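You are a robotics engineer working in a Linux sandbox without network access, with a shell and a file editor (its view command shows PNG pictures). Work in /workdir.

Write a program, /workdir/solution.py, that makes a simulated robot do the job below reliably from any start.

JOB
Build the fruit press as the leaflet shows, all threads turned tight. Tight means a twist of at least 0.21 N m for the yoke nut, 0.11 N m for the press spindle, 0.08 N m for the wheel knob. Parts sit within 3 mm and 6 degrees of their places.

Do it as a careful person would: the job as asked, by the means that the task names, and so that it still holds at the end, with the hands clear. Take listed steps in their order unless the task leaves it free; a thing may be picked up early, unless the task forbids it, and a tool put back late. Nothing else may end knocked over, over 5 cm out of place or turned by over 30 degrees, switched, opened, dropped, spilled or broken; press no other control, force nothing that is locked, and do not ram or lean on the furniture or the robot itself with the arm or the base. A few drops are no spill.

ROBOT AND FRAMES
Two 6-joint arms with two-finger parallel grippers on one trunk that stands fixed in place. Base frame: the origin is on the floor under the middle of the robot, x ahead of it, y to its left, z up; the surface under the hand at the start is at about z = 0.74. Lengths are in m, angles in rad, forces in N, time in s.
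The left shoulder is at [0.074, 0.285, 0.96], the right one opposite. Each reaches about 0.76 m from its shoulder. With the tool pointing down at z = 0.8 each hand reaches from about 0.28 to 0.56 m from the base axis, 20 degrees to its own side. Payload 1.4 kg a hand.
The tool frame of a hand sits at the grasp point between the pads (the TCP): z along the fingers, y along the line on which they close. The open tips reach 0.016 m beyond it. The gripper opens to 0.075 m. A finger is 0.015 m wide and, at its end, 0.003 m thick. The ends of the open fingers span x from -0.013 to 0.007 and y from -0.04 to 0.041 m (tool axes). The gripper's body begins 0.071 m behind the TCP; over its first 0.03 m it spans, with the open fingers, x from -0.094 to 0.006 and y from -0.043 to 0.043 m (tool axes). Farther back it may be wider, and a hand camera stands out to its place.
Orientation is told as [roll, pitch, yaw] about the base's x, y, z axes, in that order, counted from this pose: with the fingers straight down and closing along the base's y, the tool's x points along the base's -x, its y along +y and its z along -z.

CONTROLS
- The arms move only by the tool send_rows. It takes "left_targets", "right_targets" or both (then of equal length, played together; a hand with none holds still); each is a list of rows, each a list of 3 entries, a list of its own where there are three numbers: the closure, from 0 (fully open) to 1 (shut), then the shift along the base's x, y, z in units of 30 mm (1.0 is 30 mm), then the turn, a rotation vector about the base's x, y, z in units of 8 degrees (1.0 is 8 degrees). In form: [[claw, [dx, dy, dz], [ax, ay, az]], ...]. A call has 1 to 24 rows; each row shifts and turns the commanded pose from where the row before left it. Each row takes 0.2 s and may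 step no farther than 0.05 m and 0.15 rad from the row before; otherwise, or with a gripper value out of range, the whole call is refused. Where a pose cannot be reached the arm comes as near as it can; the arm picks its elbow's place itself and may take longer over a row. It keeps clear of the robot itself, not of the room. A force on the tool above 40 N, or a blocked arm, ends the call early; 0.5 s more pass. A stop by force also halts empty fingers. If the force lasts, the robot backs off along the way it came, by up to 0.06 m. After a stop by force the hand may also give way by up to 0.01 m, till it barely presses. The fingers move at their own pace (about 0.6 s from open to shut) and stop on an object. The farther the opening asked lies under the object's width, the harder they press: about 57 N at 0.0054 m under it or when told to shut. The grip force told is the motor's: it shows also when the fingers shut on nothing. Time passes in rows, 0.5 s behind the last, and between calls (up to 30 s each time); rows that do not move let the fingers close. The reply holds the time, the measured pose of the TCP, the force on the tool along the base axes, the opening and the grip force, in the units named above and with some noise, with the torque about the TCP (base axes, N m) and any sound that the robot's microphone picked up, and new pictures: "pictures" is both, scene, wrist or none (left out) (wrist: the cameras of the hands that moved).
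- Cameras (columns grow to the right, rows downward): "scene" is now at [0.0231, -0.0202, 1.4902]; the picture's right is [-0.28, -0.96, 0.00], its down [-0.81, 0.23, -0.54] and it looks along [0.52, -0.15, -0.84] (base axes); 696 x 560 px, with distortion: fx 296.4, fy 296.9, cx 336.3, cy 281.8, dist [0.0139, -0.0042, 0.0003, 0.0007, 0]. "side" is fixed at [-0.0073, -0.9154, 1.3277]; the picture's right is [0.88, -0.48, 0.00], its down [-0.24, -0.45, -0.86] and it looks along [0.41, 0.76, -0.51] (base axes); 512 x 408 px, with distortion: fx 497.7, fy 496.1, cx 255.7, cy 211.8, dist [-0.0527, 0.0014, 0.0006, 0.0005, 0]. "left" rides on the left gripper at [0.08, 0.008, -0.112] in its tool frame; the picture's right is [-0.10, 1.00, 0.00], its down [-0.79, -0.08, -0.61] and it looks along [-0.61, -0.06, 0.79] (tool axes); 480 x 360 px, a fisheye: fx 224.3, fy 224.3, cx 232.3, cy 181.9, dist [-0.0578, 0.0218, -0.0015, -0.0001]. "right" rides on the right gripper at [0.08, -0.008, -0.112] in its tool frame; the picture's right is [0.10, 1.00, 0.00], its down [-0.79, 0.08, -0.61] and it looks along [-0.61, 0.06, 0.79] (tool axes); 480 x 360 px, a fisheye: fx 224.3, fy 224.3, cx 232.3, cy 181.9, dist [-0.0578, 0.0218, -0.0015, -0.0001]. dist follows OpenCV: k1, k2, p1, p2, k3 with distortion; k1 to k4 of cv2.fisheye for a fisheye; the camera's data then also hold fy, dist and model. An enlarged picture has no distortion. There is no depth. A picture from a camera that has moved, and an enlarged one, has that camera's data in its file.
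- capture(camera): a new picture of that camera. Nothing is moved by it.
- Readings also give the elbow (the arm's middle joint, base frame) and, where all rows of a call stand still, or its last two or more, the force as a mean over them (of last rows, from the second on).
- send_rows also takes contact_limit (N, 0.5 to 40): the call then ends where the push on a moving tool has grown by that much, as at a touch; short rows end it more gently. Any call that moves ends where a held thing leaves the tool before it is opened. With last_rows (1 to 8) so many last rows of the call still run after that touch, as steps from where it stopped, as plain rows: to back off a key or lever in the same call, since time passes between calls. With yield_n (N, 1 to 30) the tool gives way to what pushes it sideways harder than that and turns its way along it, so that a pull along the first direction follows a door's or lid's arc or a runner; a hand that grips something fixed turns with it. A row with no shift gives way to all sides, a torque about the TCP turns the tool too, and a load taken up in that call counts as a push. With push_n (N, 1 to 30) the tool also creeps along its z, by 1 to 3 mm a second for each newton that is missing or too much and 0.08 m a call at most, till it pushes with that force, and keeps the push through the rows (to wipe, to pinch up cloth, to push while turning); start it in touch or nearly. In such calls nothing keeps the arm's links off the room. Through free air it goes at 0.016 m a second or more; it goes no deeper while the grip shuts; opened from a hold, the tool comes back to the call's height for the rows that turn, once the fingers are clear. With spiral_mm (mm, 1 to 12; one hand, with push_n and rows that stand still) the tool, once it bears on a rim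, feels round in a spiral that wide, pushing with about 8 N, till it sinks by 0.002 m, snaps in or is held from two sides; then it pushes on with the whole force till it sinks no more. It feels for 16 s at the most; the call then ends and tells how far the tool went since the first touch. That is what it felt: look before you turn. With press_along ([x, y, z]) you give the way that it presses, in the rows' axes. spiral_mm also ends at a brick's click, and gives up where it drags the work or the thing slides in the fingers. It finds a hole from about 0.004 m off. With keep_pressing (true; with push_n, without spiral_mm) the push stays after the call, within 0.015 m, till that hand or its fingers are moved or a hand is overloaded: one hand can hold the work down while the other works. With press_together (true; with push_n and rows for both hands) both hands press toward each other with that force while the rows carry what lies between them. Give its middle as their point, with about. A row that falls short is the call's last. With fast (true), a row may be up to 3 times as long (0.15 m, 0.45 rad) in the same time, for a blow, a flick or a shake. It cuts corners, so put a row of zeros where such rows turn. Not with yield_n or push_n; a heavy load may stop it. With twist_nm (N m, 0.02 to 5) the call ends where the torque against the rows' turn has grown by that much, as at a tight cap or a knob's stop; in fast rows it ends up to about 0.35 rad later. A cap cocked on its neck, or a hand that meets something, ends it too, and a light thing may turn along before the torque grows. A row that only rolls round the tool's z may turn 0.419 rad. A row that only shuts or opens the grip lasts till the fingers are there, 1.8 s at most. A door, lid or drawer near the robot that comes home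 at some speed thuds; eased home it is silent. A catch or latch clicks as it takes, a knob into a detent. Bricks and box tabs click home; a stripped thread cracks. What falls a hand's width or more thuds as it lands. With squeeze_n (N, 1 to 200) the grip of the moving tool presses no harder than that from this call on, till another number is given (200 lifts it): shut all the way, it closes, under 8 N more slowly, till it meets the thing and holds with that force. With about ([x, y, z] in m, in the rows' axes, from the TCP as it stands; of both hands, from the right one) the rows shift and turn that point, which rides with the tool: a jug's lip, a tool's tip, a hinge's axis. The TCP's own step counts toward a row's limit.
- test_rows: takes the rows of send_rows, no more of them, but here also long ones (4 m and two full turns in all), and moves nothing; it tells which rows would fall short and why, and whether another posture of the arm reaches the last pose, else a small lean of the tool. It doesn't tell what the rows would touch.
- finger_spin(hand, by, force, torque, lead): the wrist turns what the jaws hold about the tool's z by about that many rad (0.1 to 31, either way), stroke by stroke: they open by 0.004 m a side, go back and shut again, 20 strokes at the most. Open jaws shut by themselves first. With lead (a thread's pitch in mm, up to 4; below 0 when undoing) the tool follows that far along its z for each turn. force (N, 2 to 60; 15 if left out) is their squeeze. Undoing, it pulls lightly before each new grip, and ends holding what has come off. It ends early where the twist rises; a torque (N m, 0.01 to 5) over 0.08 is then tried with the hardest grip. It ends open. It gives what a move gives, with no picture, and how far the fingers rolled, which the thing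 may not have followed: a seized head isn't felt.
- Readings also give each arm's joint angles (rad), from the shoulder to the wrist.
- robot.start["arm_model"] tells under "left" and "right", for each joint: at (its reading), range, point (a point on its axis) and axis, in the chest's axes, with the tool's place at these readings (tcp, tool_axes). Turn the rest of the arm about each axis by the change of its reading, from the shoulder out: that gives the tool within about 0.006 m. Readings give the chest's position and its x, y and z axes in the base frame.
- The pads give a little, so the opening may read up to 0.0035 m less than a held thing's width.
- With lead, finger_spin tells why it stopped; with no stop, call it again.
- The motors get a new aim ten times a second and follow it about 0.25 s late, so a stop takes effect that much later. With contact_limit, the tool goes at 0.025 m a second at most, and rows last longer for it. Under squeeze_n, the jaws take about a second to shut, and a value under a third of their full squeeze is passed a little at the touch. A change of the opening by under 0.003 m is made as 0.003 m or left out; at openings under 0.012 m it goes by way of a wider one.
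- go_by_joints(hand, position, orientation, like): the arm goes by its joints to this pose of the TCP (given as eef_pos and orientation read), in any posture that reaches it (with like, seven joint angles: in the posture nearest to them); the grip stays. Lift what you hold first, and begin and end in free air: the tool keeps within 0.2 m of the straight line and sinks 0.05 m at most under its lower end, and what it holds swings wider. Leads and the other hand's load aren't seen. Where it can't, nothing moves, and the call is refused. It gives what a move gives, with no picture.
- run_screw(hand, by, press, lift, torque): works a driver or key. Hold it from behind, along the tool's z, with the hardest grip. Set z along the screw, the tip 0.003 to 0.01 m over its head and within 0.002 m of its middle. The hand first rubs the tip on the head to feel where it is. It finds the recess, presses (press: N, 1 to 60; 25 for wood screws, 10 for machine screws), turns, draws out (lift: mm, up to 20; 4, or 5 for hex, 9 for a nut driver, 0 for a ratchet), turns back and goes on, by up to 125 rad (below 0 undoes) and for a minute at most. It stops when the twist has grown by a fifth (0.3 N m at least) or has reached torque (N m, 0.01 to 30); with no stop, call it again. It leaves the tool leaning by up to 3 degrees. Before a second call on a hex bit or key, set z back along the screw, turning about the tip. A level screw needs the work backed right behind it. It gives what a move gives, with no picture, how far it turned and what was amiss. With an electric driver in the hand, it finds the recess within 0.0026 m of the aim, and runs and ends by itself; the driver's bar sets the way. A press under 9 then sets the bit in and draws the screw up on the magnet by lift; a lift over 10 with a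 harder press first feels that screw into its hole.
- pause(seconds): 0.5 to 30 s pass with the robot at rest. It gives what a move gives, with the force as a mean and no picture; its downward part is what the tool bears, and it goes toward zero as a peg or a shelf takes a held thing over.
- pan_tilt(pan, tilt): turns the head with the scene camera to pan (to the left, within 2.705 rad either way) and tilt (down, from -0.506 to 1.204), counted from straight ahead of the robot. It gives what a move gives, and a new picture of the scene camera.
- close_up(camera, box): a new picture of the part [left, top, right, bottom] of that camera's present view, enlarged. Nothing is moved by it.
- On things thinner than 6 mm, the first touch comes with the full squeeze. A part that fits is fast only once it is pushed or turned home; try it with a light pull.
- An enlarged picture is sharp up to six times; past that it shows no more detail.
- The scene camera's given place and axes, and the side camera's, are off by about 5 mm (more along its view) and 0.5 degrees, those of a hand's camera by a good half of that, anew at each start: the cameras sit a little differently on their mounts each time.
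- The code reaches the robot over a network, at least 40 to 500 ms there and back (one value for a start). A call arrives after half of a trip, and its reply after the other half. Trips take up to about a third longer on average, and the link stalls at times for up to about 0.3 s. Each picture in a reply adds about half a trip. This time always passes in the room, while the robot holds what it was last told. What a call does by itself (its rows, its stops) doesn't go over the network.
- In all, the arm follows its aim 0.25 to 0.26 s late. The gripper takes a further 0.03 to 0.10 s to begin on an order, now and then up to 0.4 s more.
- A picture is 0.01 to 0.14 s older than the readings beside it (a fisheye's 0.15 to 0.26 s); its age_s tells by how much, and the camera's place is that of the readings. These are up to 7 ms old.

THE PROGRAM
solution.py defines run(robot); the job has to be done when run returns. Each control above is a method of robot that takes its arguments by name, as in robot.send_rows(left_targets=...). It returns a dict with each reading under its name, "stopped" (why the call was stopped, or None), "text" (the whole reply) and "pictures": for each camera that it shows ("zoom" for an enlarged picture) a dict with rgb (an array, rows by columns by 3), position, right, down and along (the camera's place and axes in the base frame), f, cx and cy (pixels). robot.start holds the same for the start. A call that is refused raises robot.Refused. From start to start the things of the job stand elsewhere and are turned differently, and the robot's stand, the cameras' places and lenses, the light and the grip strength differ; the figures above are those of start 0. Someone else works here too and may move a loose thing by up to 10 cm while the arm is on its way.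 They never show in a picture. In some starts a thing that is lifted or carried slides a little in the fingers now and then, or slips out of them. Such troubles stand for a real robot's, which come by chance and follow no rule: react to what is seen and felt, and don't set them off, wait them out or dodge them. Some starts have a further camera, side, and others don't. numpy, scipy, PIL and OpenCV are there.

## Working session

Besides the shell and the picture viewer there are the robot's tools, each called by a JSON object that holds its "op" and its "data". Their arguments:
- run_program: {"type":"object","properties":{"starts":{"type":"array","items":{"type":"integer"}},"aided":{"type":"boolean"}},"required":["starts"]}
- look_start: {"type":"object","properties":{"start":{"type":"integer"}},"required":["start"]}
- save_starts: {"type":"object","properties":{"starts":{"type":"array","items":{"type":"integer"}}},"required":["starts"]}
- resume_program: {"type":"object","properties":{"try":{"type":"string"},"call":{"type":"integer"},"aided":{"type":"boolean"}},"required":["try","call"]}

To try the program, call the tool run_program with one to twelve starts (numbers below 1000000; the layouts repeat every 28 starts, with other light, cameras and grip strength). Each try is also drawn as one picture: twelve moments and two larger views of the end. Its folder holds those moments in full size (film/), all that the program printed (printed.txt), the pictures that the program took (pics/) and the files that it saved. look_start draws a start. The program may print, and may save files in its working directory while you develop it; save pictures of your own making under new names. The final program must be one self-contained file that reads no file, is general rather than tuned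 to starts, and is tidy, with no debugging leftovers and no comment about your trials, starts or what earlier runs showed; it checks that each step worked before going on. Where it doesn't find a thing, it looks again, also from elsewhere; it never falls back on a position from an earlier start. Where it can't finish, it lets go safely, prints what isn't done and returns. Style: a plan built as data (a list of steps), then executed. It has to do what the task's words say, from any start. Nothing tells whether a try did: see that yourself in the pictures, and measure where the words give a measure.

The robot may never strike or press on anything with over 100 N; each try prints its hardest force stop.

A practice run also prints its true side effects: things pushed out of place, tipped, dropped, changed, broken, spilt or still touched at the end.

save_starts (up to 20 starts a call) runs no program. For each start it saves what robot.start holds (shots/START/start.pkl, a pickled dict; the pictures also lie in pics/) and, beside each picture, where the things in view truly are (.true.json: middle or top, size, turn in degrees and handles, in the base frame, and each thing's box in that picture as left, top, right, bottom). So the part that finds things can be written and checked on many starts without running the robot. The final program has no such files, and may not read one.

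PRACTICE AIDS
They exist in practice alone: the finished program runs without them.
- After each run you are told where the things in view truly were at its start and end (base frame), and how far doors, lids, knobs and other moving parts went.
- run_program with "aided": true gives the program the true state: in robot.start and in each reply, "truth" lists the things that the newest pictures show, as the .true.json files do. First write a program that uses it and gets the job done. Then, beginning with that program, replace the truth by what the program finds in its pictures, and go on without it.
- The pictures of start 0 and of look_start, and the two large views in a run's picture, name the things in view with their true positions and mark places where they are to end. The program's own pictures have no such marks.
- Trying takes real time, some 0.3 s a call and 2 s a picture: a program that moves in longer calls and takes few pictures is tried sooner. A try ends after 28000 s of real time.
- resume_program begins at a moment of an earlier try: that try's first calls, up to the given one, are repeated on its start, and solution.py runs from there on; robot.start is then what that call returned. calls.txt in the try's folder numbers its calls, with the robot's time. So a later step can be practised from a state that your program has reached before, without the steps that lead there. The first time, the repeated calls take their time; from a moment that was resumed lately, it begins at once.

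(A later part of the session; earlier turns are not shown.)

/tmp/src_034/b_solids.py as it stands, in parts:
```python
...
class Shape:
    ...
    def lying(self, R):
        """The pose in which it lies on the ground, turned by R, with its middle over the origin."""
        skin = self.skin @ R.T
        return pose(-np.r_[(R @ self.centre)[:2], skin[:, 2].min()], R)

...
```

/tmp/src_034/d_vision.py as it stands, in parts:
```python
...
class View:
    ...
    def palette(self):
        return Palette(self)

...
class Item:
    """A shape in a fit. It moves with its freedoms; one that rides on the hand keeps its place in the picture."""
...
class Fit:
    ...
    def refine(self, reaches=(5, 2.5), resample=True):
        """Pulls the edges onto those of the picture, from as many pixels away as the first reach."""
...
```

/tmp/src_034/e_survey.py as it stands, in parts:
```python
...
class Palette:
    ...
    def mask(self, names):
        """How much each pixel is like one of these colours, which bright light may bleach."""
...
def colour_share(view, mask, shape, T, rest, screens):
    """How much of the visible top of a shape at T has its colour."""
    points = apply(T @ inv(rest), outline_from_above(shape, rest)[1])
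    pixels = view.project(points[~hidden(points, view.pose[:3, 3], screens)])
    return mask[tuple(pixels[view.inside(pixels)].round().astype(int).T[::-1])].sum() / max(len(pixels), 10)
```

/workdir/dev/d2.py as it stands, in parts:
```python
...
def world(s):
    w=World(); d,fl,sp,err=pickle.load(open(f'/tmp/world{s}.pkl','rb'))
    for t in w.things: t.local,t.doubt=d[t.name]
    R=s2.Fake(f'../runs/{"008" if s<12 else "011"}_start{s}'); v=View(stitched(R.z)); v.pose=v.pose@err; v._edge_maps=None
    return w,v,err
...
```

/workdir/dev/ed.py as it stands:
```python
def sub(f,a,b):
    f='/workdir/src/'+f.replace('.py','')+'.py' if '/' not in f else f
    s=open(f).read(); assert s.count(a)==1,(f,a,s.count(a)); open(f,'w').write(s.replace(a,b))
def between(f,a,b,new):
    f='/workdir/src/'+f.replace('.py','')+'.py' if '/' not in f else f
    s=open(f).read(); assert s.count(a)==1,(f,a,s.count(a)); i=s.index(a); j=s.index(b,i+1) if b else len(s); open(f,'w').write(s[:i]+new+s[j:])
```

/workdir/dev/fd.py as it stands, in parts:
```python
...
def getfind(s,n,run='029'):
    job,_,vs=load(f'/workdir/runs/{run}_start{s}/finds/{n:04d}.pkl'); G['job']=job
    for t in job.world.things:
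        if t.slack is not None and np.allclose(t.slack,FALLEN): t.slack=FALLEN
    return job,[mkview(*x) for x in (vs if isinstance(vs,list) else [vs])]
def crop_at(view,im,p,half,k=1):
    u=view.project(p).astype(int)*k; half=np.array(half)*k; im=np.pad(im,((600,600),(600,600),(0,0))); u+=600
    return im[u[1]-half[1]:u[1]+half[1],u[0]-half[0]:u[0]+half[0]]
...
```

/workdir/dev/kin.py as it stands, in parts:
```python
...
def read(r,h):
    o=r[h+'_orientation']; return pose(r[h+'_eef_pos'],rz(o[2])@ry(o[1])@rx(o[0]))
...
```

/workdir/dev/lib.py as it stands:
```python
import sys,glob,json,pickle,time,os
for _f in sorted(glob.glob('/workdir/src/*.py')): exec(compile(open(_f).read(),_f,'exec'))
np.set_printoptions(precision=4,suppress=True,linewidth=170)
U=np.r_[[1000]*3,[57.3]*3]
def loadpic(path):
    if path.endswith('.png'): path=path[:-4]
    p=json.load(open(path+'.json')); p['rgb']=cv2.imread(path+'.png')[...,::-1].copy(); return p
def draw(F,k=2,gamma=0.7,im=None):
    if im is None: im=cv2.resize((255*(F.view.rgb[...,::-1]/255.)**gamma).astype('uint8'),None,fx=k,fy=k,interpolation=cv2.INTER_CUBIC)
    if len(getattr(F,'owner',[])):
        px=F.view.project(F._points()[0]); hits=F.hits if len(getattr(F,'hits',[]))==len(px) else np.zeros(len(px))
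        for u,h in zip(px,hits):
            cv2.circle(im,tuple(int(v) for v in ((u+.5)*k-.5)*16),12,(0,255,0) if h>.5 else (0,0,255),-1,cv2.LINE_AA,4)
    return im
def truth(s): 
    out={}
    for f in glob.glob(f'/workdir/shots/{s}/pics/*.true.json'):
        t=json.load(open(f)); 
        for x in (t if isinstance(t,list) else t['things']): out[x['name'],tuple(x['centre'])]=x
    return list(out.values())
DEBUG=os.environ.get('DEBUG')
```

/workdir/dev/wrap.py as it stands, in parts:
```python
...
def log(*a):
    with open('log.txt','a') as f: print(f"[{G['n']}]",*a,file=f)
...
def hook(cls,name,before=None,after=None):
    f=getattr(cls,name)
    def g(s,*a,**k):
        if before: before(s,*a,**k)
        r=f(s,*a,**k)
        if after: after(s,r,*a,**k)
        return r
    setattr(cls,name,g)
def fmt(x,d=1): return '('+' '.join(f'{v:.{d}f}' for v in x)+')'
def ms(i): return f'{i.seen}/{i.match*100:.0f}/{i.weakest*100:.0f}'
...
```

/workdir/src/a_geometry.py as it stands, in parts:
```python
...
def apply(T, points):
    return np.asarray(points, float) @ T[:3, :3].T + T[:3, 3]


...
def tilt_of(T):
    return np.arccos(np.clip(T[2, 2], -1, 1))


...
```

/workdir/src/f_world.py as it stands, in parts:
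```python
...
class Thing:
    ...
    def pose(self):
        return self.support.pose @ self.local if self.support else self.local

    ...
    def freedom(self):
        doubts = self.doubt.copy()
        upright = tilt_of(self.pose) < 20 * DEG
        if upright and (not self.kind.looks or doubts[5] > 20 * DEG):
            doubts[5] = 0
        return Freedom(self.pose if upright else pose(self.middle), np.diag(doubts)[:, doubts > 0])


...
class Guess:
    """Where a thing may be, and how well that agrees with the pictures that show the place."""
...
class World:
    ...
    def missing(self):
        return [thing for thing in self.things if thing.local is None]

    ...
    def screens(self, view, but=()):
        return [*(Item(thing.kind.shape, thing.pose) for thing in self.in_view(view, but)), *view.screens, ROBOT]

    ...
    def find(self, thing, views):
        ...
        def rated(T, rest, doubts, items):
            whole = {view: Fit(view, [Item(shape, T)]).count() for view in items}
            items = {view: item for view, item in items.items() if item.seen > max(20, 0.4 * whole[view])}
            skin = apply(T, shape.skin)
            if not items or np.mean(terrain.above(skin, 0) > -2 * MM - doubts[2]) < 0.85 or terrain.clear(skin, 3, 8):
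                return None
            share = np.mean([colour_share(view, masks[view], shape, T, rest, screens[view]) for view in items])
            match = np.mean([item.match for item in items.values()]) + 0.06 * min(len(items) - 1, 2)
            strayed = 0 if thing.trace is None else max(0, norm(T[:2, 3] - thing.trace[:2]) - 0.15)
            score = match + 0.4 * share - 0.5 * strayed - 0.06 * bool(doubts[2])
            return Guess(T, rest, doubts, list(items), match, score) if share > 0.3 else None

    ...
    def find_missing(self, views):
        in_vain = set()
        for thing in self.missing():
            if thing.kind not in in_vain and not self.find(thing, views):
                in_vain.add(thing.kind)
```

```bash
cd /workdir; python3 dev/sm.py runs/034_start33 | awk '$1+0>=330' | cut -c1-150 | head -70
```

```text
347 stave 7 right 30/60 10/10 16.5 >home @346 put@354 calls 7+12 looks 5 (-0.5 -0.3 -0.0 -0.1 2.1 0.8)
366 stave 7 right 10/10 10/10 2.2 @365 put@373 calls 7+14 looks 5 (-0.2 -0.1 0.0 0.5 0.1 -0.0)
387 stave 3 right 0/0 10/10 23.7 >table @386 put@394 calls 7+10 looks 4 (0.0 -0.9 -0.5 -0.2 0.0 0.0)
404 stave 3 right 40/50 10/10 16.2 >home @403 put@411 calls 7+12 looks 5 (0.3 0.9 0.4 0.2 -1.4 0.8)
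423 stave 3 right 1/0 10/10 2.5 @422 put@428 calls 5+18 looks 6 (-0.1 0.0 -0.1 -0.1 -0.2 0.2)
446 stave 4 right 33/50 10/10 14.6 >home @445
  452 NOTE mishap the stave 4 is not where it was
  452 MISSING stave 4 []
  462 FOUND stave 4 (154 -580 771) tilt 90 None
  462 NOTE still missing []
462 stave 5 right 30/60 10/10 17.0 >home @460 put@468 calls 6+13 looks 6 (0.4 6.5 -0.5 -0.4 -0.8 -1.0)
481 stave 5 right 1/0 10/6 2.3 @479 put@487 calls 6+21 looks 6 (-0.1 -0.0 -0.0 0.4 0.0 -0.3)
508 stave 4 right 25/10 6/10 27.6 >table @507
  515 NOTE mishap the stave 4 is not where it was
  515 MISSING stave 4 []
  525 FOUND stave 4 (152 -573 770) tilt 89 None
  525 NOTE still missing []
525 stave 4 right 34/60 10/10 17.5 >home @523
  530 NOTE mishap the stave 4 is not where it was
  530 MISSING stave 4 []
  540 FOUND stave 4 (204 -425 766) tilt 95 None
  540 NOTE still missing []
540 stave 4 right 33/20 4/10 30.4 >table @538 calls 7+0 looks 5 (42.9 -138.5 373.3 26.3 -0.4 -29.6)
547 stave 4 right 49/40 10/10 19.0 >home @542
  554 NOTE mishap the stave 4 is not where it was
  554 MISSING stave 4 []
  567 FOUND stave 4 (162 -578 763) tilt 90 None
  567 NOTE still missing []
567 stave 4 right 2/0 10/10 24.6 >table @565
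  573 NOTE mishap the stave 4 is not where it was
  573 MISSING stave 4 []
  583 FOUND stave 4 (208 -426 768) tilt 90 None
  583 NOTE still missing []
583 stave 4 right 40/50 10/10 19.5 >home @581
```

```bash
cd /workdir; cat /tmp/bash_jobs.1000/2ec00eaf3018/stdout | cut -c1-260; python3 dev/sm.py runs/034_start33 | awk '$1+0<347' | cut -c1-110 | tail -42; ls runs/034_start33/finds | tr '\n' ' '
```

```text
0 cap:r0> knob:r0> pull120r sieve:r0 r10 r20 r0 r0 r0 r10 r10 r10 r10G6 r10 hoop:l50 block:r10 cap:r0 yoke:r0 nut:r0s3.2 nut:l0> nut:r20s2.7 spind:r20s2.3 wheel:l40 knob:r10s2.7 [1269s 50cpu]
1 pull20r sieve:r0 r0 r20 r0 r0m> r0 r10G6 r10 r10 r10 r10 r20 hoop:l50 block:r10 cap:r10 yoke:r0 nut:r0s3.2 nut:r0s3.2 spind:r10s2.6 wheel:l10> wheel:r10 knob:r10s2.9 [1239s 47cpu]
2 pull30r sieve:r0 r0G6 r0 r0 r0g6 r10 r0m> r10 r10 r10 r20 r20 hoop:l40 block:r0 cap:r0 yoke:r0 nut:r0s3.2 nut:l0> nut:r0s3.2 spind:r10s2.7 wheel:l10> wheel:r10 knob:r10s2.9 [1263s 56cpu]
3 cap:r0> nut:r0> nut:r20g6> pull160r sieve:l10 r20 r10 r10 r10 r0 r10G6 r0 r0 r10 r10 SLIDE hoop l40 (-99 14 0) hoop:l30 block:r20 cap:r0 yoke:r0g4 nut:r10s2.7 nut:r0s3.2 spind:r10s2.1 wheel:l30 knob:r10s2.7 [1293s 69cpu]
4 nut:r0> nut:r0> knob:r0> pull170r sieve:l10 r20 r20 r10 r10 r0 r10 r10 r0 r0 r10 hoop:l50 block:r20 cap:r20 yoke:r0 nut:r0s3.2 nut:r10s2.8 spind:r10s2.4 wheel:l20 knob:r10s2.9 [1304s 66cpu]
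5 sieve:r0 r0G6 r10 r0 r0 r0 r10 r10 r10 r10 r20 hoop:r0 block:r10 cap:r0 yoke:r0 nut:r10s3.1 nut:r0s3.2 spind:r10s2.5 wheel:l20> wheel:r10 knob:r30s2.5 [1185s 55cpu]
6 knob:r0> pull70r sieve:r0 r0G6 r0 r0 r0 r10 r10 r10 r10 r20 r20 hoop:l40 block:r10 cap:r20 yoke:r0m> yoke:r0 nut:r0s3.2 nut:l30s1.4 spind:r10s2.6 wheel:l0> wheel:r10 knob:r0s1.5 [1329s 65cpu]
7 knob:r0> pull110r sieve:l0 r20 r20 r20 r10 r10 r0 r0 r10 r10 r10 hoop:l50 block:r20 cap:r20 yoke:r10 nut:r10> nut:r0s3.2 nut:l20s1.8 spind:r20s2.0 wheel:l40 knob:r20s2.1 [1309s 62cpu]
8 sieve:r0 r0 r0 r10 r0 r0 r10 r10 r10G6 r10 r20 hoop:l40 block:r10 cap:r0 yoke:r0g6 nut:r0s3.2 nut:l0> nut:r10s2.8 spind:r10s2.4 wheel:l20> wheel:r10 knob:r10s2.5 [1240s 58cpu]
9 sieve:r0 r0 r10 r0G6 r10 r0 r20g6 r0 r10 r10 r20 hoop:r30 block:r10 cap:r0 yoke:r0 nut:r0s3.2 nut:l0> nut:r10s2.8 spind:r10s2.4 wheel:l0> wheel:r10 knob:r10s2.9 [1204s 66cpu]
10 knob:r0> pull90r sieve:l20 r20g6 r10 r10G6 r10 r0 r0 r10 r0 r10 r10 hoop:l30 block:r10 cap:r0 yoke:r0 nut:r0s3.2 nut:r10s2.8 spind:r10s2.2 wheel:l30 knob:r10s2.9 [1216s 48cpu]
11 cap:r0> nut:l20> knob:r0> pull210r sieve:l30 r0 r0 r0G6 r0 r10 r10 r10 r10 r20 r20 SLIDE hoop l40 (-94 33 0) hoop:l30 block:r40 cap:r10 yoke:r0 nut:r0s3.2 nut:r20s3.2 spind:r20s2.6 wheel:l40 knob:r10s2.7 [1304s 48cpu]
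12 cap:l0> nut:l0> pull170l sieve:l0 r10G6 l30 r10 r10 r20 r10 r10 r20 r40 r20 hoop:l0 block:l50 cap:l0 yoke:r30m> yoke:l20 nut:l0s3.2 nut:l20s2.4 spind:r60s2.2 wheel:l20 knob:r30g6s2.1 [1347s 64cpu]
13 cap:r0> nut:l0> knob:r0> pull170r sieve:l20 r20 r10 r0 r10 r0 r10 r0 r10 r10G6 r10 hoop:l50 block:r40 cap:r0 yoke:r10 nut:r20s3.1 SLIDE second nut l64 (-99 11 0) nut:l40s2.2 spind:r20s2.0 wheel:l40 knob:r10s2.4 [1314s 70cpu]
14 pull50r sieve:r20 r0 r10 r0 r0 r0 r10G6 r10 r10 r10 r20 hoop:r30 block:r10 cap:r0 yoke:r0m> yoke:r0 nut:r0s3.2 nut:r10s3.0 spind:r10s2.4 wheel:l0> wheel:r10 knob:r10s2.9 [1211s 58cpu]
15 cap:r0> nut:r0> pull90r sieve:l20 r10 r20 r10 r10 r0 r0 r10 r0 r10G6 r10 hoop:l20 block:r0 cap:r0 yoke:r10 nut:r0s3.2 nut:l20s1.7 spind:r10s2.2 wheel:l30 knob:r10s2.9 [1288s 62cpu]
16 cap:r0> nut:r0> pull180r sieve:l20 r20 r10 r10 r10 r0 r10 r0 r10 r10 r10G6 SLIDE hoop l40 (-98 18 0) hoop:l30 block:r40 cap:r0 yoke:r0 nut:r10s3.0 nut:r0s3.2 spind:r10s2.4 wheel:l40 knob:r20s2.5 [1255s 69cpu]
17 knob:r0> pull80r sieve:l0 r0 r0 r0 r10 r10 r0 r10G6 r10 r10 r20 hoop:l30 block:r20 cap:r0 yoke:r0 nut:r0s3.2 nut:r10s2.7 spind:r10s2.3 wheel:l0> wheel:r10 knob:r10s2.9 [1250s 61cpu]
18 nut:r0> pull70r sieve:r0 r0 r0 r0 r0 r10 r0G6 r10 r10 r10 r20 hoop:l30 block:r20 cap:r0 yoke:r0 nut:r10s2.8 nut:r0s3.2 spind:r10s2.4 wheel:l0> wheel:r10 knob:r0s1.6 [1292s 58cpu]
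19 pull70r sieve:r0 r0G6 r0 r0 r0 r10 r10 r10 r10 r20 r20 hoop:l50 block:r10 cap:r0 yoke:r0 nut:r0s3.2 nut:r0s3.2 spind:r20s2.5 wheel:l0> wheel:r10 knob:r0s3.2 [1184s 56cpu]
  67 NOTE mishap dropped
  70 MISSING None ['stave 6']
  79 FOUND stave 6 (231 -482 774) tilt 90 None
  79 NOTE still missing []
79 stave 2 right 0/0 10/10 1.3 @77 put@85 calls 6+13 looks 5 (-0.3 -0.0 -0.2 -0.2 0.0 -0.3)
98 stave 7 right 3/0 10/6 1.7 @97 put@105
  108 NOTE dropped stave 7 from (246 -553 225)
  108 NOTE mishap dropped
  111 MISSING None ['stave 7']
  120 FOUND stave 7 (190 -488 776) tilt 88 None
  123 FOUND stave 9 (167 -596 785) tilt 26 None
  123 NOTE still missing []
123 stave 3 right 0/0 10/10 1.2 @121 put@129
  131 TEXT None heard: thud
  132 NOTE dropped stave 3 from (345 -513 162)
  132 NOTE mishap dropped
  135 MISSING None ['stave 3']
  144 FOUND stave 3 (353 -600 744) tilt 90 None
  144 NOTE still missing []
144 stave 8 right 1/0 10/10 1.4 @142 put@150 calls 6+12 looks 5 (-0.1 0.0 -0.1 0.4 0.0 -0.1)
162 stave 4 right 1/0 10/10 1.3 @161 put@169
  172 NOTE dropped stave 4 from (257 -612 157)
  172 NOTE mishap dropped
  175 MISSING None ['stave 4']
  184 FOUND stave 4 (165 -532 781) tilt 78 None
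  184 NOTE still missing []
184 stave 9 right 6/20 10/10 1.8 @182 put@190 calls 6+13 looks 5 (-0.4 0.1 0.1 -0.6 -0.1 0.2)
203 stave 5 right 1/0 10/10 1.2 @202 put@210
  212 TEXT None heard: thud
  213 NOTE dropped stave 5 from (357 -563 159)
  213 NOTE mishap dropped
  216 MISSING None ['stave 5']
  225 FOUND stave 5 (318 -682 744) tilt 90 None
  228 FOUND stave 10 (189 -696 744) tilt 90 None
  228 NOTE still missing []
228 stave 10 right 40/50 6/10 15.6 >home @226 put@234 calls 6+12 looks 5 (0.0 -0.1 -0.1 0.8 -0.4 0.2)
246 stave 10 right 1/0 10/10 1.2 @245 put@252 calls 6+12 looks 5 (-0.3 -0.1 -0.1 0.3 -0.3 -0.5)
264 stave 1 right 20/70 6/10 18.8 >home @263 put@272 calls 8+14 looks 6 (-0.0 0.2 -0.1 -0.2 -0.7 -0.7)
286 stave 1 right 10/10 10/10 1.8 @285 put@293 calls 7+12 looks 5 (0.2 -0.0 -0.1 -0.7 0.1 -0.4)
305 stave 6 right 41/50 10/10 17.2 >home @304 put@314 calls 9+12 looks 5 (0.2 0.4 0.3 -0.7 -0.3 1.4)
326 stave 6 right 11/10 10/10 1.8 @325 put@334 calls 8+13 looks 5 (0.0 0.1 -0.1 -0.2 -0.1 0.2)
  !lib.Missing: the stave 4 is not where it was
0055.pkl 0058.pkl 0076.pkl 0079.pkl 0117.pkl 0120.pkl 0123.pkl 0141.pkl 0144.pkl 0181.pkl 0184.pkl 0222.pkl 0225.pkl 0228.pkl 0459.pkl 0462.pkl 0522.pkl 0525.pkl 0537.pkl 0540.pkl 0561.pkl 0564.pkl 0567.pkl 0580.pkl 0583.pkl 
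```

```bash
cd /workdir; ls runs/034_start33/ov | tr '\n' ' ' | cut -c560-1300; sed -n '/^\[446\]/,/^\[462\] CARRY/p' runs/034_start33/log.txt | cut -c1-190; ls runs/034_start33/film
```

```text
267.jpg 0269.jpg 0276.jpg 0279.jpg 0286.jpg 0288.jpg 0289.jpg 0296.jpg 0299.jpg 0305.jpg 0308.jpg 0309.jpg 0317.jpg 0320.jpg 0326.jpg 0329.jpg 0330.jpg 0338.jpg 0341.jpg 0347.jpg 0350.jpg 0351.jpg 0357.jpg 0360.jpg 0366.jpg 0369.jpg 0370.jpg 0377.jpg 0381.jpg 0387.jpg 0390.jpg 0391.jpg 0398.jpg 0404.jpg 0406.jpg 0407.jpg 0415.jpg 0417.jpg 0423.jpg 0425.jpg 0426.jpg 0431.jpg 0434.jpg 0440.jpg 0446.jpg 0449.jpg 0450.jpg 0451.jpg 0452.jpg 0461.jpg 0462.jpg 0464.jpg 0465.jpg 0471.jpg 0474.jpg 0480.jpg 0481.jpg 0483.jpg 0484.jpg 0490.jpg 0494.jpg 0500.jpg 0508.jpg 0512.jpg 0513.jpg 0514.jpg 0515.jpg 0524.jpg 0525.jpg 0527.jpg 0528.jpg 0529.jpg 0530.jpg 0539.jpg 0540.jpg 0543.jpg 0544.jpg 0545.jpg 0546.jpg 0547.jpg 0551.jpg 0552.jpg 0553
[446]  LOOK r corr (-0.9 -0.1 -0.4) (-0.1 0.0 -0.0) sieve:1542/67/60(-0.2 -0.1 0.0) base:985/76/72(-0.2 -0.0 0.0) 3:173/77/76(-0.4 -0.0 -0.0) 9:179/80/79 0.5s
[446] PLACED stave 3 (-0.1 0.0 -0.1 -0.1 -0.2 0.2)
[446] CARRY stave 4 right tilt 33/50 gaps 10/10 cost 14.6 to rack (-28 110 8)
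[446] STATE carry baf44767292b call 445 t 1013.0
[448]  r rows25 z80 lag (-1.9 1.7 0.5) (0.4 -0.0 -0.1) F (-0 1 1) M (0.01 -0.01 -0.02) w44.0
[449]  LOOK r corr (-0.8 -1.9 -0.2) (-0.4 0.4 0.1) rack:646/84/83 yoke:263/87/73 block:133/89/86 holder:111/83/78 0.1s
[450]  LOOK r corr (0.2 0.5 -1.3) (0.0 -0.1 0.0) 4:226/81/10(0.0 0.0 0.0) rack:1036/91/91 yoke:204/91/90 5:117/89/75 0.2s
[451]  LOOK r corr (0.0 0.0 -0.2) (-0.0 -0.0 -0.0) 4:154/81/12(0.0 0.0 0.0) rack:1032/91/91 yoke:208/89/86 5:120/88/72 0.2s
[452]  LOOK r corr (-0.1 -0.4 1.0) (-0.0 0.0 -0.0) 4:109/86/19(0.0 0.0 0.0) rack:647/83/82 yoke:263/88/77 block:133/89/87 0.2s
[452] NOTE mishap the stave 4 is not where it was
[452] STATE recover 3229f83884d2 call 448 t 1023.5
[452] MISSING stave 4 []
[453]  r rows4 z138 lag (-0.1 -4.6 3.3) (-0.7 -0.0 -0.0) F (0 0 -1) M (-0.06 0.01 -0.03) w44.0
[454]  r rows18 z558 lag (-6.0 -3.2 6.9) (0.1 -1.4 -0.0) F (0 0 -2) M (0.01 -0.06 0.00) w44.0
[460]  r rows19 z191 lag (-1.1 -3.2 1.1) (-0.0 -0.3 0.3) F (0 0 1) M (0.01 0.01 0.01) w70.1
[461]  LOOK r corr (0.0 -0.3 -0.4) (-0.1 -0.0 -0.1) rack:400/73/73 sieve:240/60/54 base:203/65/61 block:105/92/90 0.3s
[462]  LOOK r corr (-0.3 0.1 0.1) (0.0 0.1 0.0) rack:530/84/80 yoke:126/90/85 block:109/93/91 5:26/86/74 0.1s
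[462] FOUND stave 4 (154 -580 771) tilt 90 None
[462] NOTE still missing []
[462] CARRY stave 5 right tilt 30/60 gaps 10/10 cost 17.0 to rack (28 110 8)
00_0s.png
01_55s.png
02_96s.png
03_162s.png
04_249s.png
05_360s.png
06_529s.png
07_692s.png
08_856s.png
09_1033s.png
10_1179s.png
11_1370s.png
```

```bash
cd /workdir; python3 dev/ov.py 034_start33 184 450 462 525 540 583; cat dev/ov.py
```

```text
import cv2,numpy as np,sys
d=sys.argv[1]; ns=list(map(int,sys.argv[2:])); w=620 if len(ns)<=4 else 430; c=2 if len(ns)<=4 else 3
ims=[cv2.putText(cv2.resize(cv2.imread(f'/workdir/runs/{d}/ov/{n:04d}.jpg'),(w,w),interpolation=cv2.INTER_AREA),str(n),(5,20),0,.7,(0,255,255),2) for n in ns]
ims+=[ims[0]*0]*(-len(ims)%c)
cv2.imwrite('/workdir/v/a.png',np.vstack([np.hstack(ims[k:k+c]) for k in range(0,len(ims),c)]))
```

View /workdir/v/a.png

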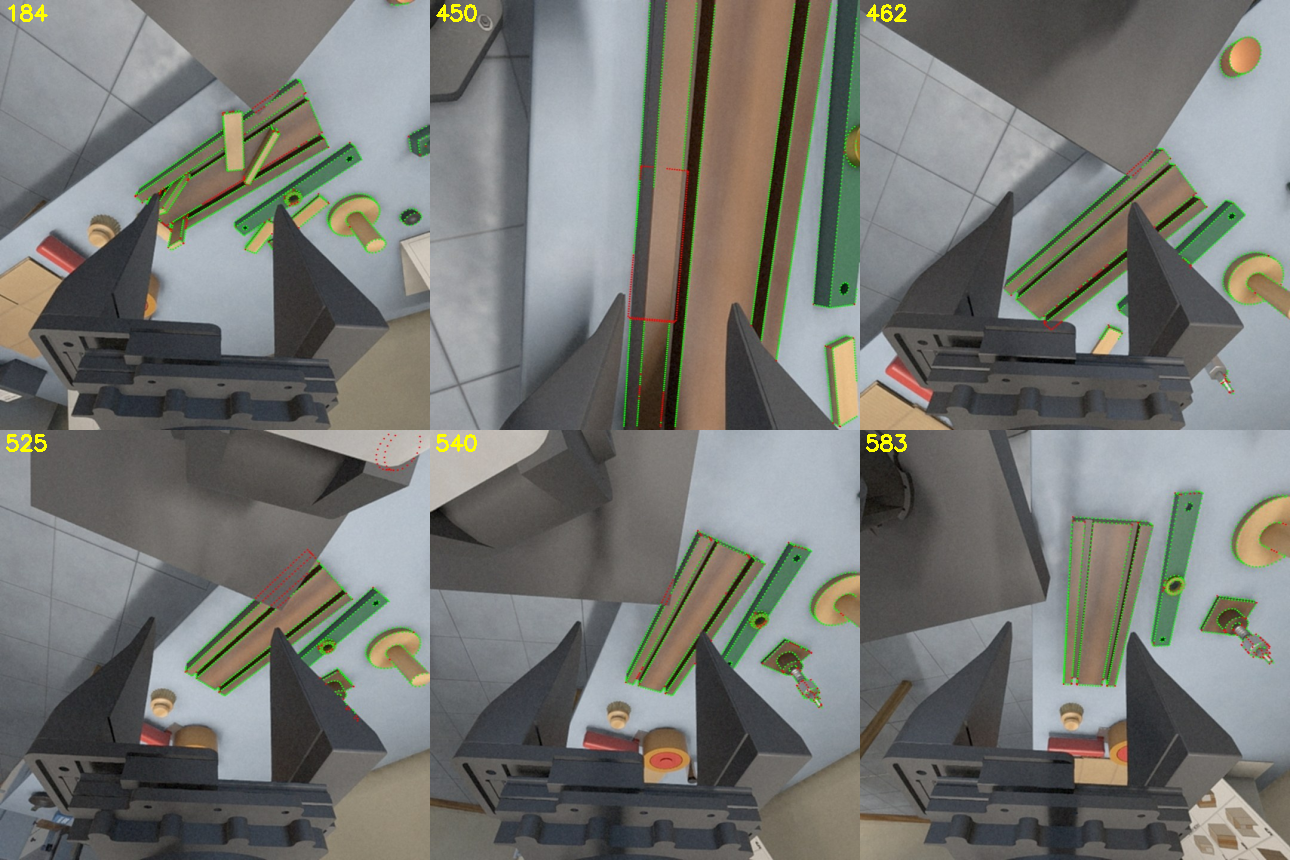

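```bash
cd /workdir; python3 dev/sm.py runs/034_start33 | awk '$1+0<68' | cut -c1-110 | tail -9;  ls runs/034_start33/ov | tr '\n' ' ' | sed 's/.jpg//g' | cut -c1-330; python3 dev/ov.py 034_start33 203 264 305 386 423 446 2>&1 | tail -1
```

```text
  46 NOTE dropped stave 1 from (406 -404 166)
  46 NOTE mishap dropped
  49 MISSING None ['stave 1']
  58 FOUND stave 1 (377 -518 744) tilt 90 None
  58 NOTE still missing []
58 stave 6 right 10/10 10/10 2.4 @56 put@64
  67 NOTE dropped stave 6 from (232 -414 135)
  67 NOTE mishap dropped
  !lib.Missing: the stave 4 is not where it was
0013 0015 0017 0019 0020 0026 0028 0035 0039 0040 0057 0058 0060 0061 0078 0079 0081 0082 0089 0092 0098 0101 0102 0119 0120 0122 0123 0125 0126 0143 0144 0146 0147 0153 0156 0162 0165 0166 0183 0184 0186 0187 0194 0197 0203 0206 0207 0224 0225 0227 0228 0230 0231 0238 0240 0246 0248 0249 0255 0258 0264 0266 0267 0269 0276 0279 
```

View /workdir/v/a.png

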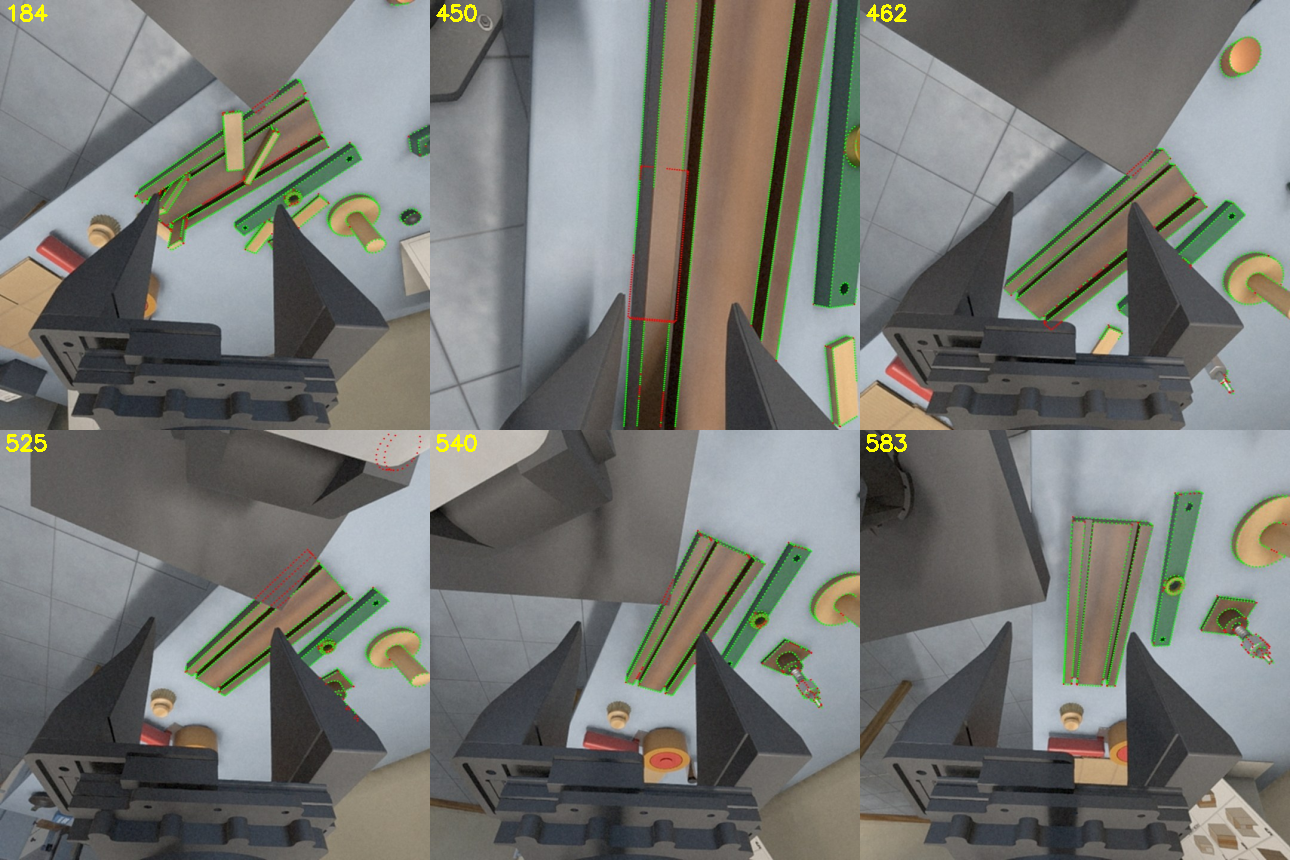

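```bash
cd /workdir; python3 dev/ov.py 034_start33 98 162 203 264 305 446
```

```text
(no output)
```

View /workdir/v/a.png

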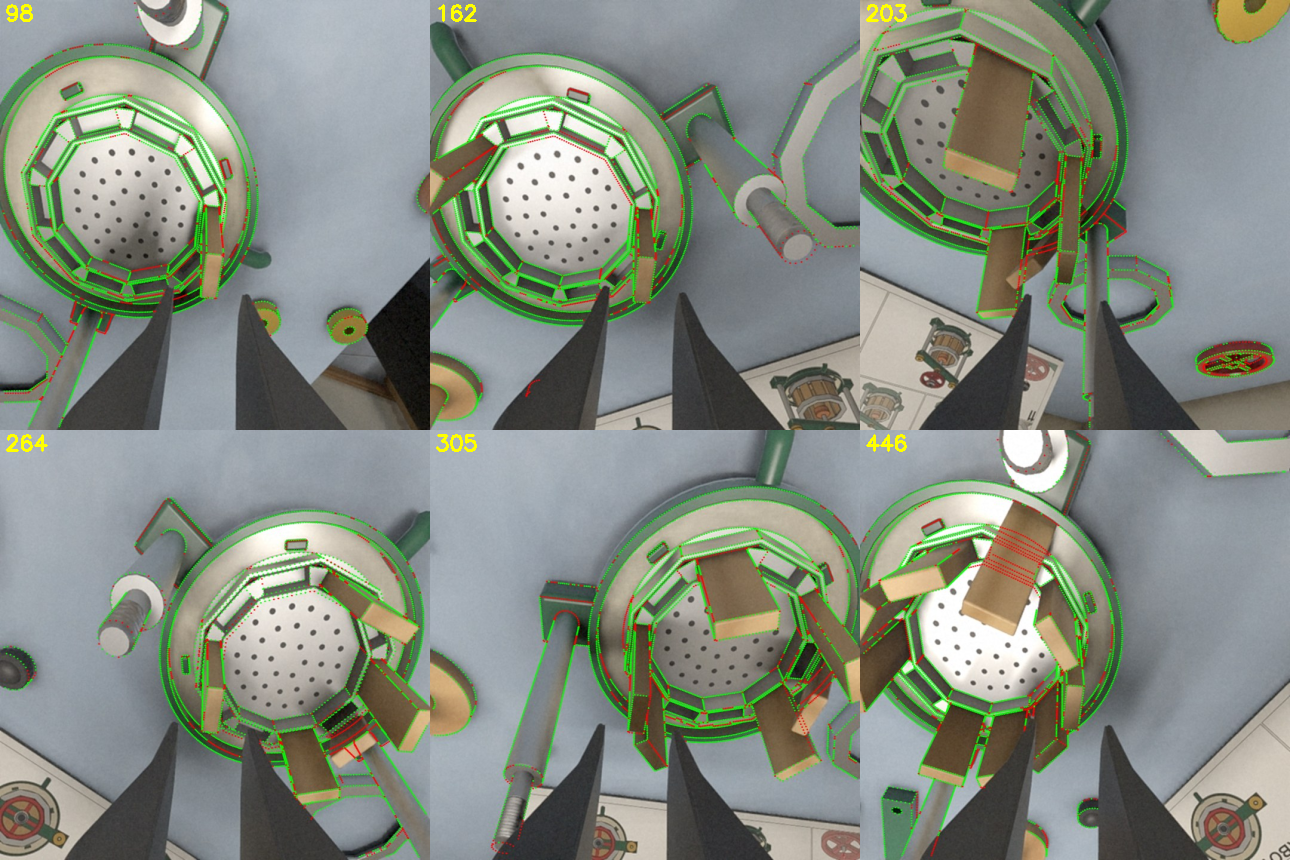

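```bash
cd /workdir/dev; cat fd.py; ls -d ../runs/*/finds | tr '\n' ' '; ls ../runs/*/finds/*.pkl | wc -l
```

```text
from wrap import *
import lib
lib.ROBOT_BODY=ROBOT.shape
def mkview(v,scr):
    v['rgb']=cv2.imdecode(v['rgb'],1); view=View(v); view.screens=[Item(PALM if p else FINGERS[(-1,1)[k-1]],T,rides=True) for k,(p,T) in enumerate(scr)]; return view
def getfind(s,n,run='029'):
    job,_,vs=load(f'/workdir/runs/{run}_start{s}/finds/{n:04d}.pkl'); G['job']=job
    for t in job.world.things:
        if t.slack is not None and np.allclose(t.slack,FALLEN): t.slack=FALLEN
    return job,[mkview(*x) for x in (vs if isinstance(vs,list) else [vs])]
def crop_at(view,im,p,half,k=1):
    u=view.project(p).astype(int)*k; half=np.array(half)*k; im=np.pad(im,((600,600),(600,600),(0,0))); u+=600
    return im[u[1]-half[1]:u[1]+half[1],u[0]-half[0]:u[0]+half[0]]
def over(w,v,k=1): return draw(Fit(v,[Item(t.kind.shape,t.pose) for t in w.located() if t.kind is STAVE],freedom(v.pose,.7,.1),w.screens(v,w.staves)).refine((2,)),k)
../runs/029_start0/finds ../runs/029_start2/finds ../runs/029_start3/finds ../runs/029_start4/finds ../runs/032_start0/finds ../runs/032_start2/finds ../runs/032_start3/finds ../runs/033_start0/finds ../runs/033_start12/finds ../runs/034_start30/finds ../runs/034_start33/finds ../runs/034_start35/finds ../runs/034_start36/finds 130
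```

```bash
cd /workdir/dev; export OMP_NUM_THREADS=1 OPENBLAS_NUM_THREADS=1; cat > e_.py <<'E'
from ed import *
sub('f_world',"""            return Guess(T, rest, doubts, list(items), match, score) if share > 0.3 else None""","""            if DBG: DBG[id(T)] = [(i.seen, round(i.match*100), round(i.weakest*100)) for i in items.values()]; DBG[-id(T)]=T
            return Guess(T, rest, doubts, list(items), match, score) if share > 0.3 else None""")
E
cp ../src/f_world.py /tmp/f_world.py; python3 e_.py; cat > f4.py <<'E'
from fd import *
lib.DBG={0:0}; W=sys.modules['wrap']; W.log=lambda *a:None
hook(World,'set_at',lambda w,t,T,s:print('   ',t.name,fmt(apply(T,t.kind.shape.centre)*1e3,0),f'{np.degrees(tilt_of(T)):.0f}',lib.DBG.get(id(T)),end=''))
for d in sys.argv[1:]:
    for f in sorted(glob.glob(f'../runs/{d}/finds/*.pkl')):
        n=int(f[-8:-4]); 
        if f'[{n}] FOUND' not in open(f'../runs/{d}/log.txt').read(): continue
        job,vs=getfind(int(d.split('start')[1]),n,d[:3]); print(d,n,end=''); job.world.find_missing(vs); print(flush=True)
E
(python3 f4.py 034_start33 034_start36 > /tmp/fa.txt 2>&1 & python3 f4.py 032_start0 032_start2 032_start3 033_start0 033_start12 034_start35 > /tmp/fb.txt 2>&1; wait); cat /tmp/fa.txt /tmp/fb.txt | sed 's/np.int64//g; s/[(]\([0-9]*\)[)]/\1/g' | cut -c1-220; cp /tmp/f_world.py ../src/
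```

```text
034_start33 58    stave 1 (377 -518 742) 90 [(87, 92, 84), (40, 85, 75)]
034_start33 79    stave 6 (231 -482 774) 90 [(96, 86, 78), (27, 79, 68)]
034_start33 120    stave 7 (190 -488 775) 88 [(57, 88, 77), (83, 82, 80)]
034_start33 123    stave 9 (167 -596 785) 26 [(53, 85, 81), (111, 93, 72), (54, 88, 69)]
034_start33 144    stave 3 (353 -600 744) 90 [(87, 94, 89), (62, 89, 84)]
034_start33 184    stave 4 (175 -538 763) 95 [(69, 73, 29), (47, 78, 38)]
034_start33 225    stave 5 (318 -682 743) 90 [(89, 95, 91), (53, 92, 71)]
034_start33 228    stave 10 (189 -696 742) 90 [(67, 87, 86), (64, 90, 77)]
034_start33 462    stave 4 (154 -580 771) 90 [(87, 66, 11), (132, 65, 14)]
034_start33 525    stave 4 (152 -573 770) 89 [(65, 73, 16), (134, 59, 7)]
034_start33 540    stave 4 (204 -425 765) 95 [(89, 74, 64), (120, 69, 52)]
034_start33 567    stave 4 (162 -578 763) 90 [(58, 72, 15), (125, 53, 9), (81, 53, 10)]
034_start33 583    stave 4 (209 -425 766) 92 [(85, 85, 57), (129, 57, 45)]
034_start36 36    thrust cap (319 -298 748) 0 [(55, 93, 88)]
034_start36 73    knob (389 -60 747) 0 [(43, 86, 82)]
034_start36 102    press block (463 -326 782) 0 [(138, 90, 86)]
034_start36 120    press block (494 -329 782) 0 [(166, 92, 88)]
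034_start36 158    spindle (391 -453 802) 0 None
032_start0 209    yoke (436 -393 752) 0 [(268, 91, 78)]
032_start0 223    yoke (429 -479 752) 0 [(273, 91, 79)]
032_start2 80    stave 10 (328 -276 742) 90 [(133, 94, 84), (58, 97, 97)]
032_start2 119    stave 6 (233 -414 766) 90 [(50, 94, 86), (93, 90, 72)]    stave 7 (219 -481 776) 112 [(107, 90, 76), (70, 77, 64)]
032_start2 122    stave 8 (206 -538 765) 95 [(58, 76, 43), (82, 75, 27), (37, 74, 33)]    stave 9 (179 -598 755) 84 [(75, 78, 57), (72, 75, 70)]
032_start3 134    first nut (400 -31 748) 0 [(52, 82, 78)]
033_start0 473    second nut (398 79 748) 0 [(77, 79, 71)]
033_start0 487    second nut (450 57 748) 0 [(77, 77, 68)]
033_start0 536    second nut (487 236 756) 93 [(72, 66, 58), (36, 60, 52)]
033_start12 38    hand wheel (166 492 746) 0 [(300, 84, 77)]
034_start35 68    knob (392 -133 747) 0 [(64, 89, 88)]
```

```bash
cd /workdir/dev; export OMP_NUM_THREADS=1 OPENBLAS_NUM_THREADS=1; grep -c DBG ../src/f_world.py; cat > f5.py <<'E'
from fd import *
W=sys.modules['wrap']; W.log=lambda *a:None
ims=[]
for run,s,n in (('032',2,122),('034',33,184),('034',33,540)):
    job,vs=getfind(s,n,run); w=job.world; miss=w.missing(); w.find_missing(vs)
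    for t in miss:
        if t.located:
            row=[]
            for v in vs[:3]:
                F=Fit(v,[Item(t.kind.shape,t.pose)],freedom(v.pose,.7,.1),w.screens(v,[t])).refine((2,))
                print(n,t.name,ms(F.items[0]),round(colour_share(v,v.palette.mask(['wood']),t.kind.shape,t.pose,t.kind.shape.lying(t.pose[:3,:3]),w.screens(v,[t])),2))
                row.append(crop_at(v,draw(F,2),t.middle,(90,70),2))
            ims.append(np.hstack(row+[row[0]*0]*(3-len(row))))
cv2.imwrite('../v/a.png',np.vstack(ims))
E
python3 f5.py
```

```text
0
122 stave 8 78/77/28 0.72
122 stave 8 36/74/32 0.72
122 stave 8 53/79/46 0.78
122 stave 9 72/77/73 0.83
122 stave 9 0/0/0 0.0
122 stave 9 75/78/60 0.88
184 stave 4 69/74/27 0.63
184 stave 4 47/79/38 0.67
540 stave 4 120/62/34 0.55
540 stave 4 89/74/64 0.52
```

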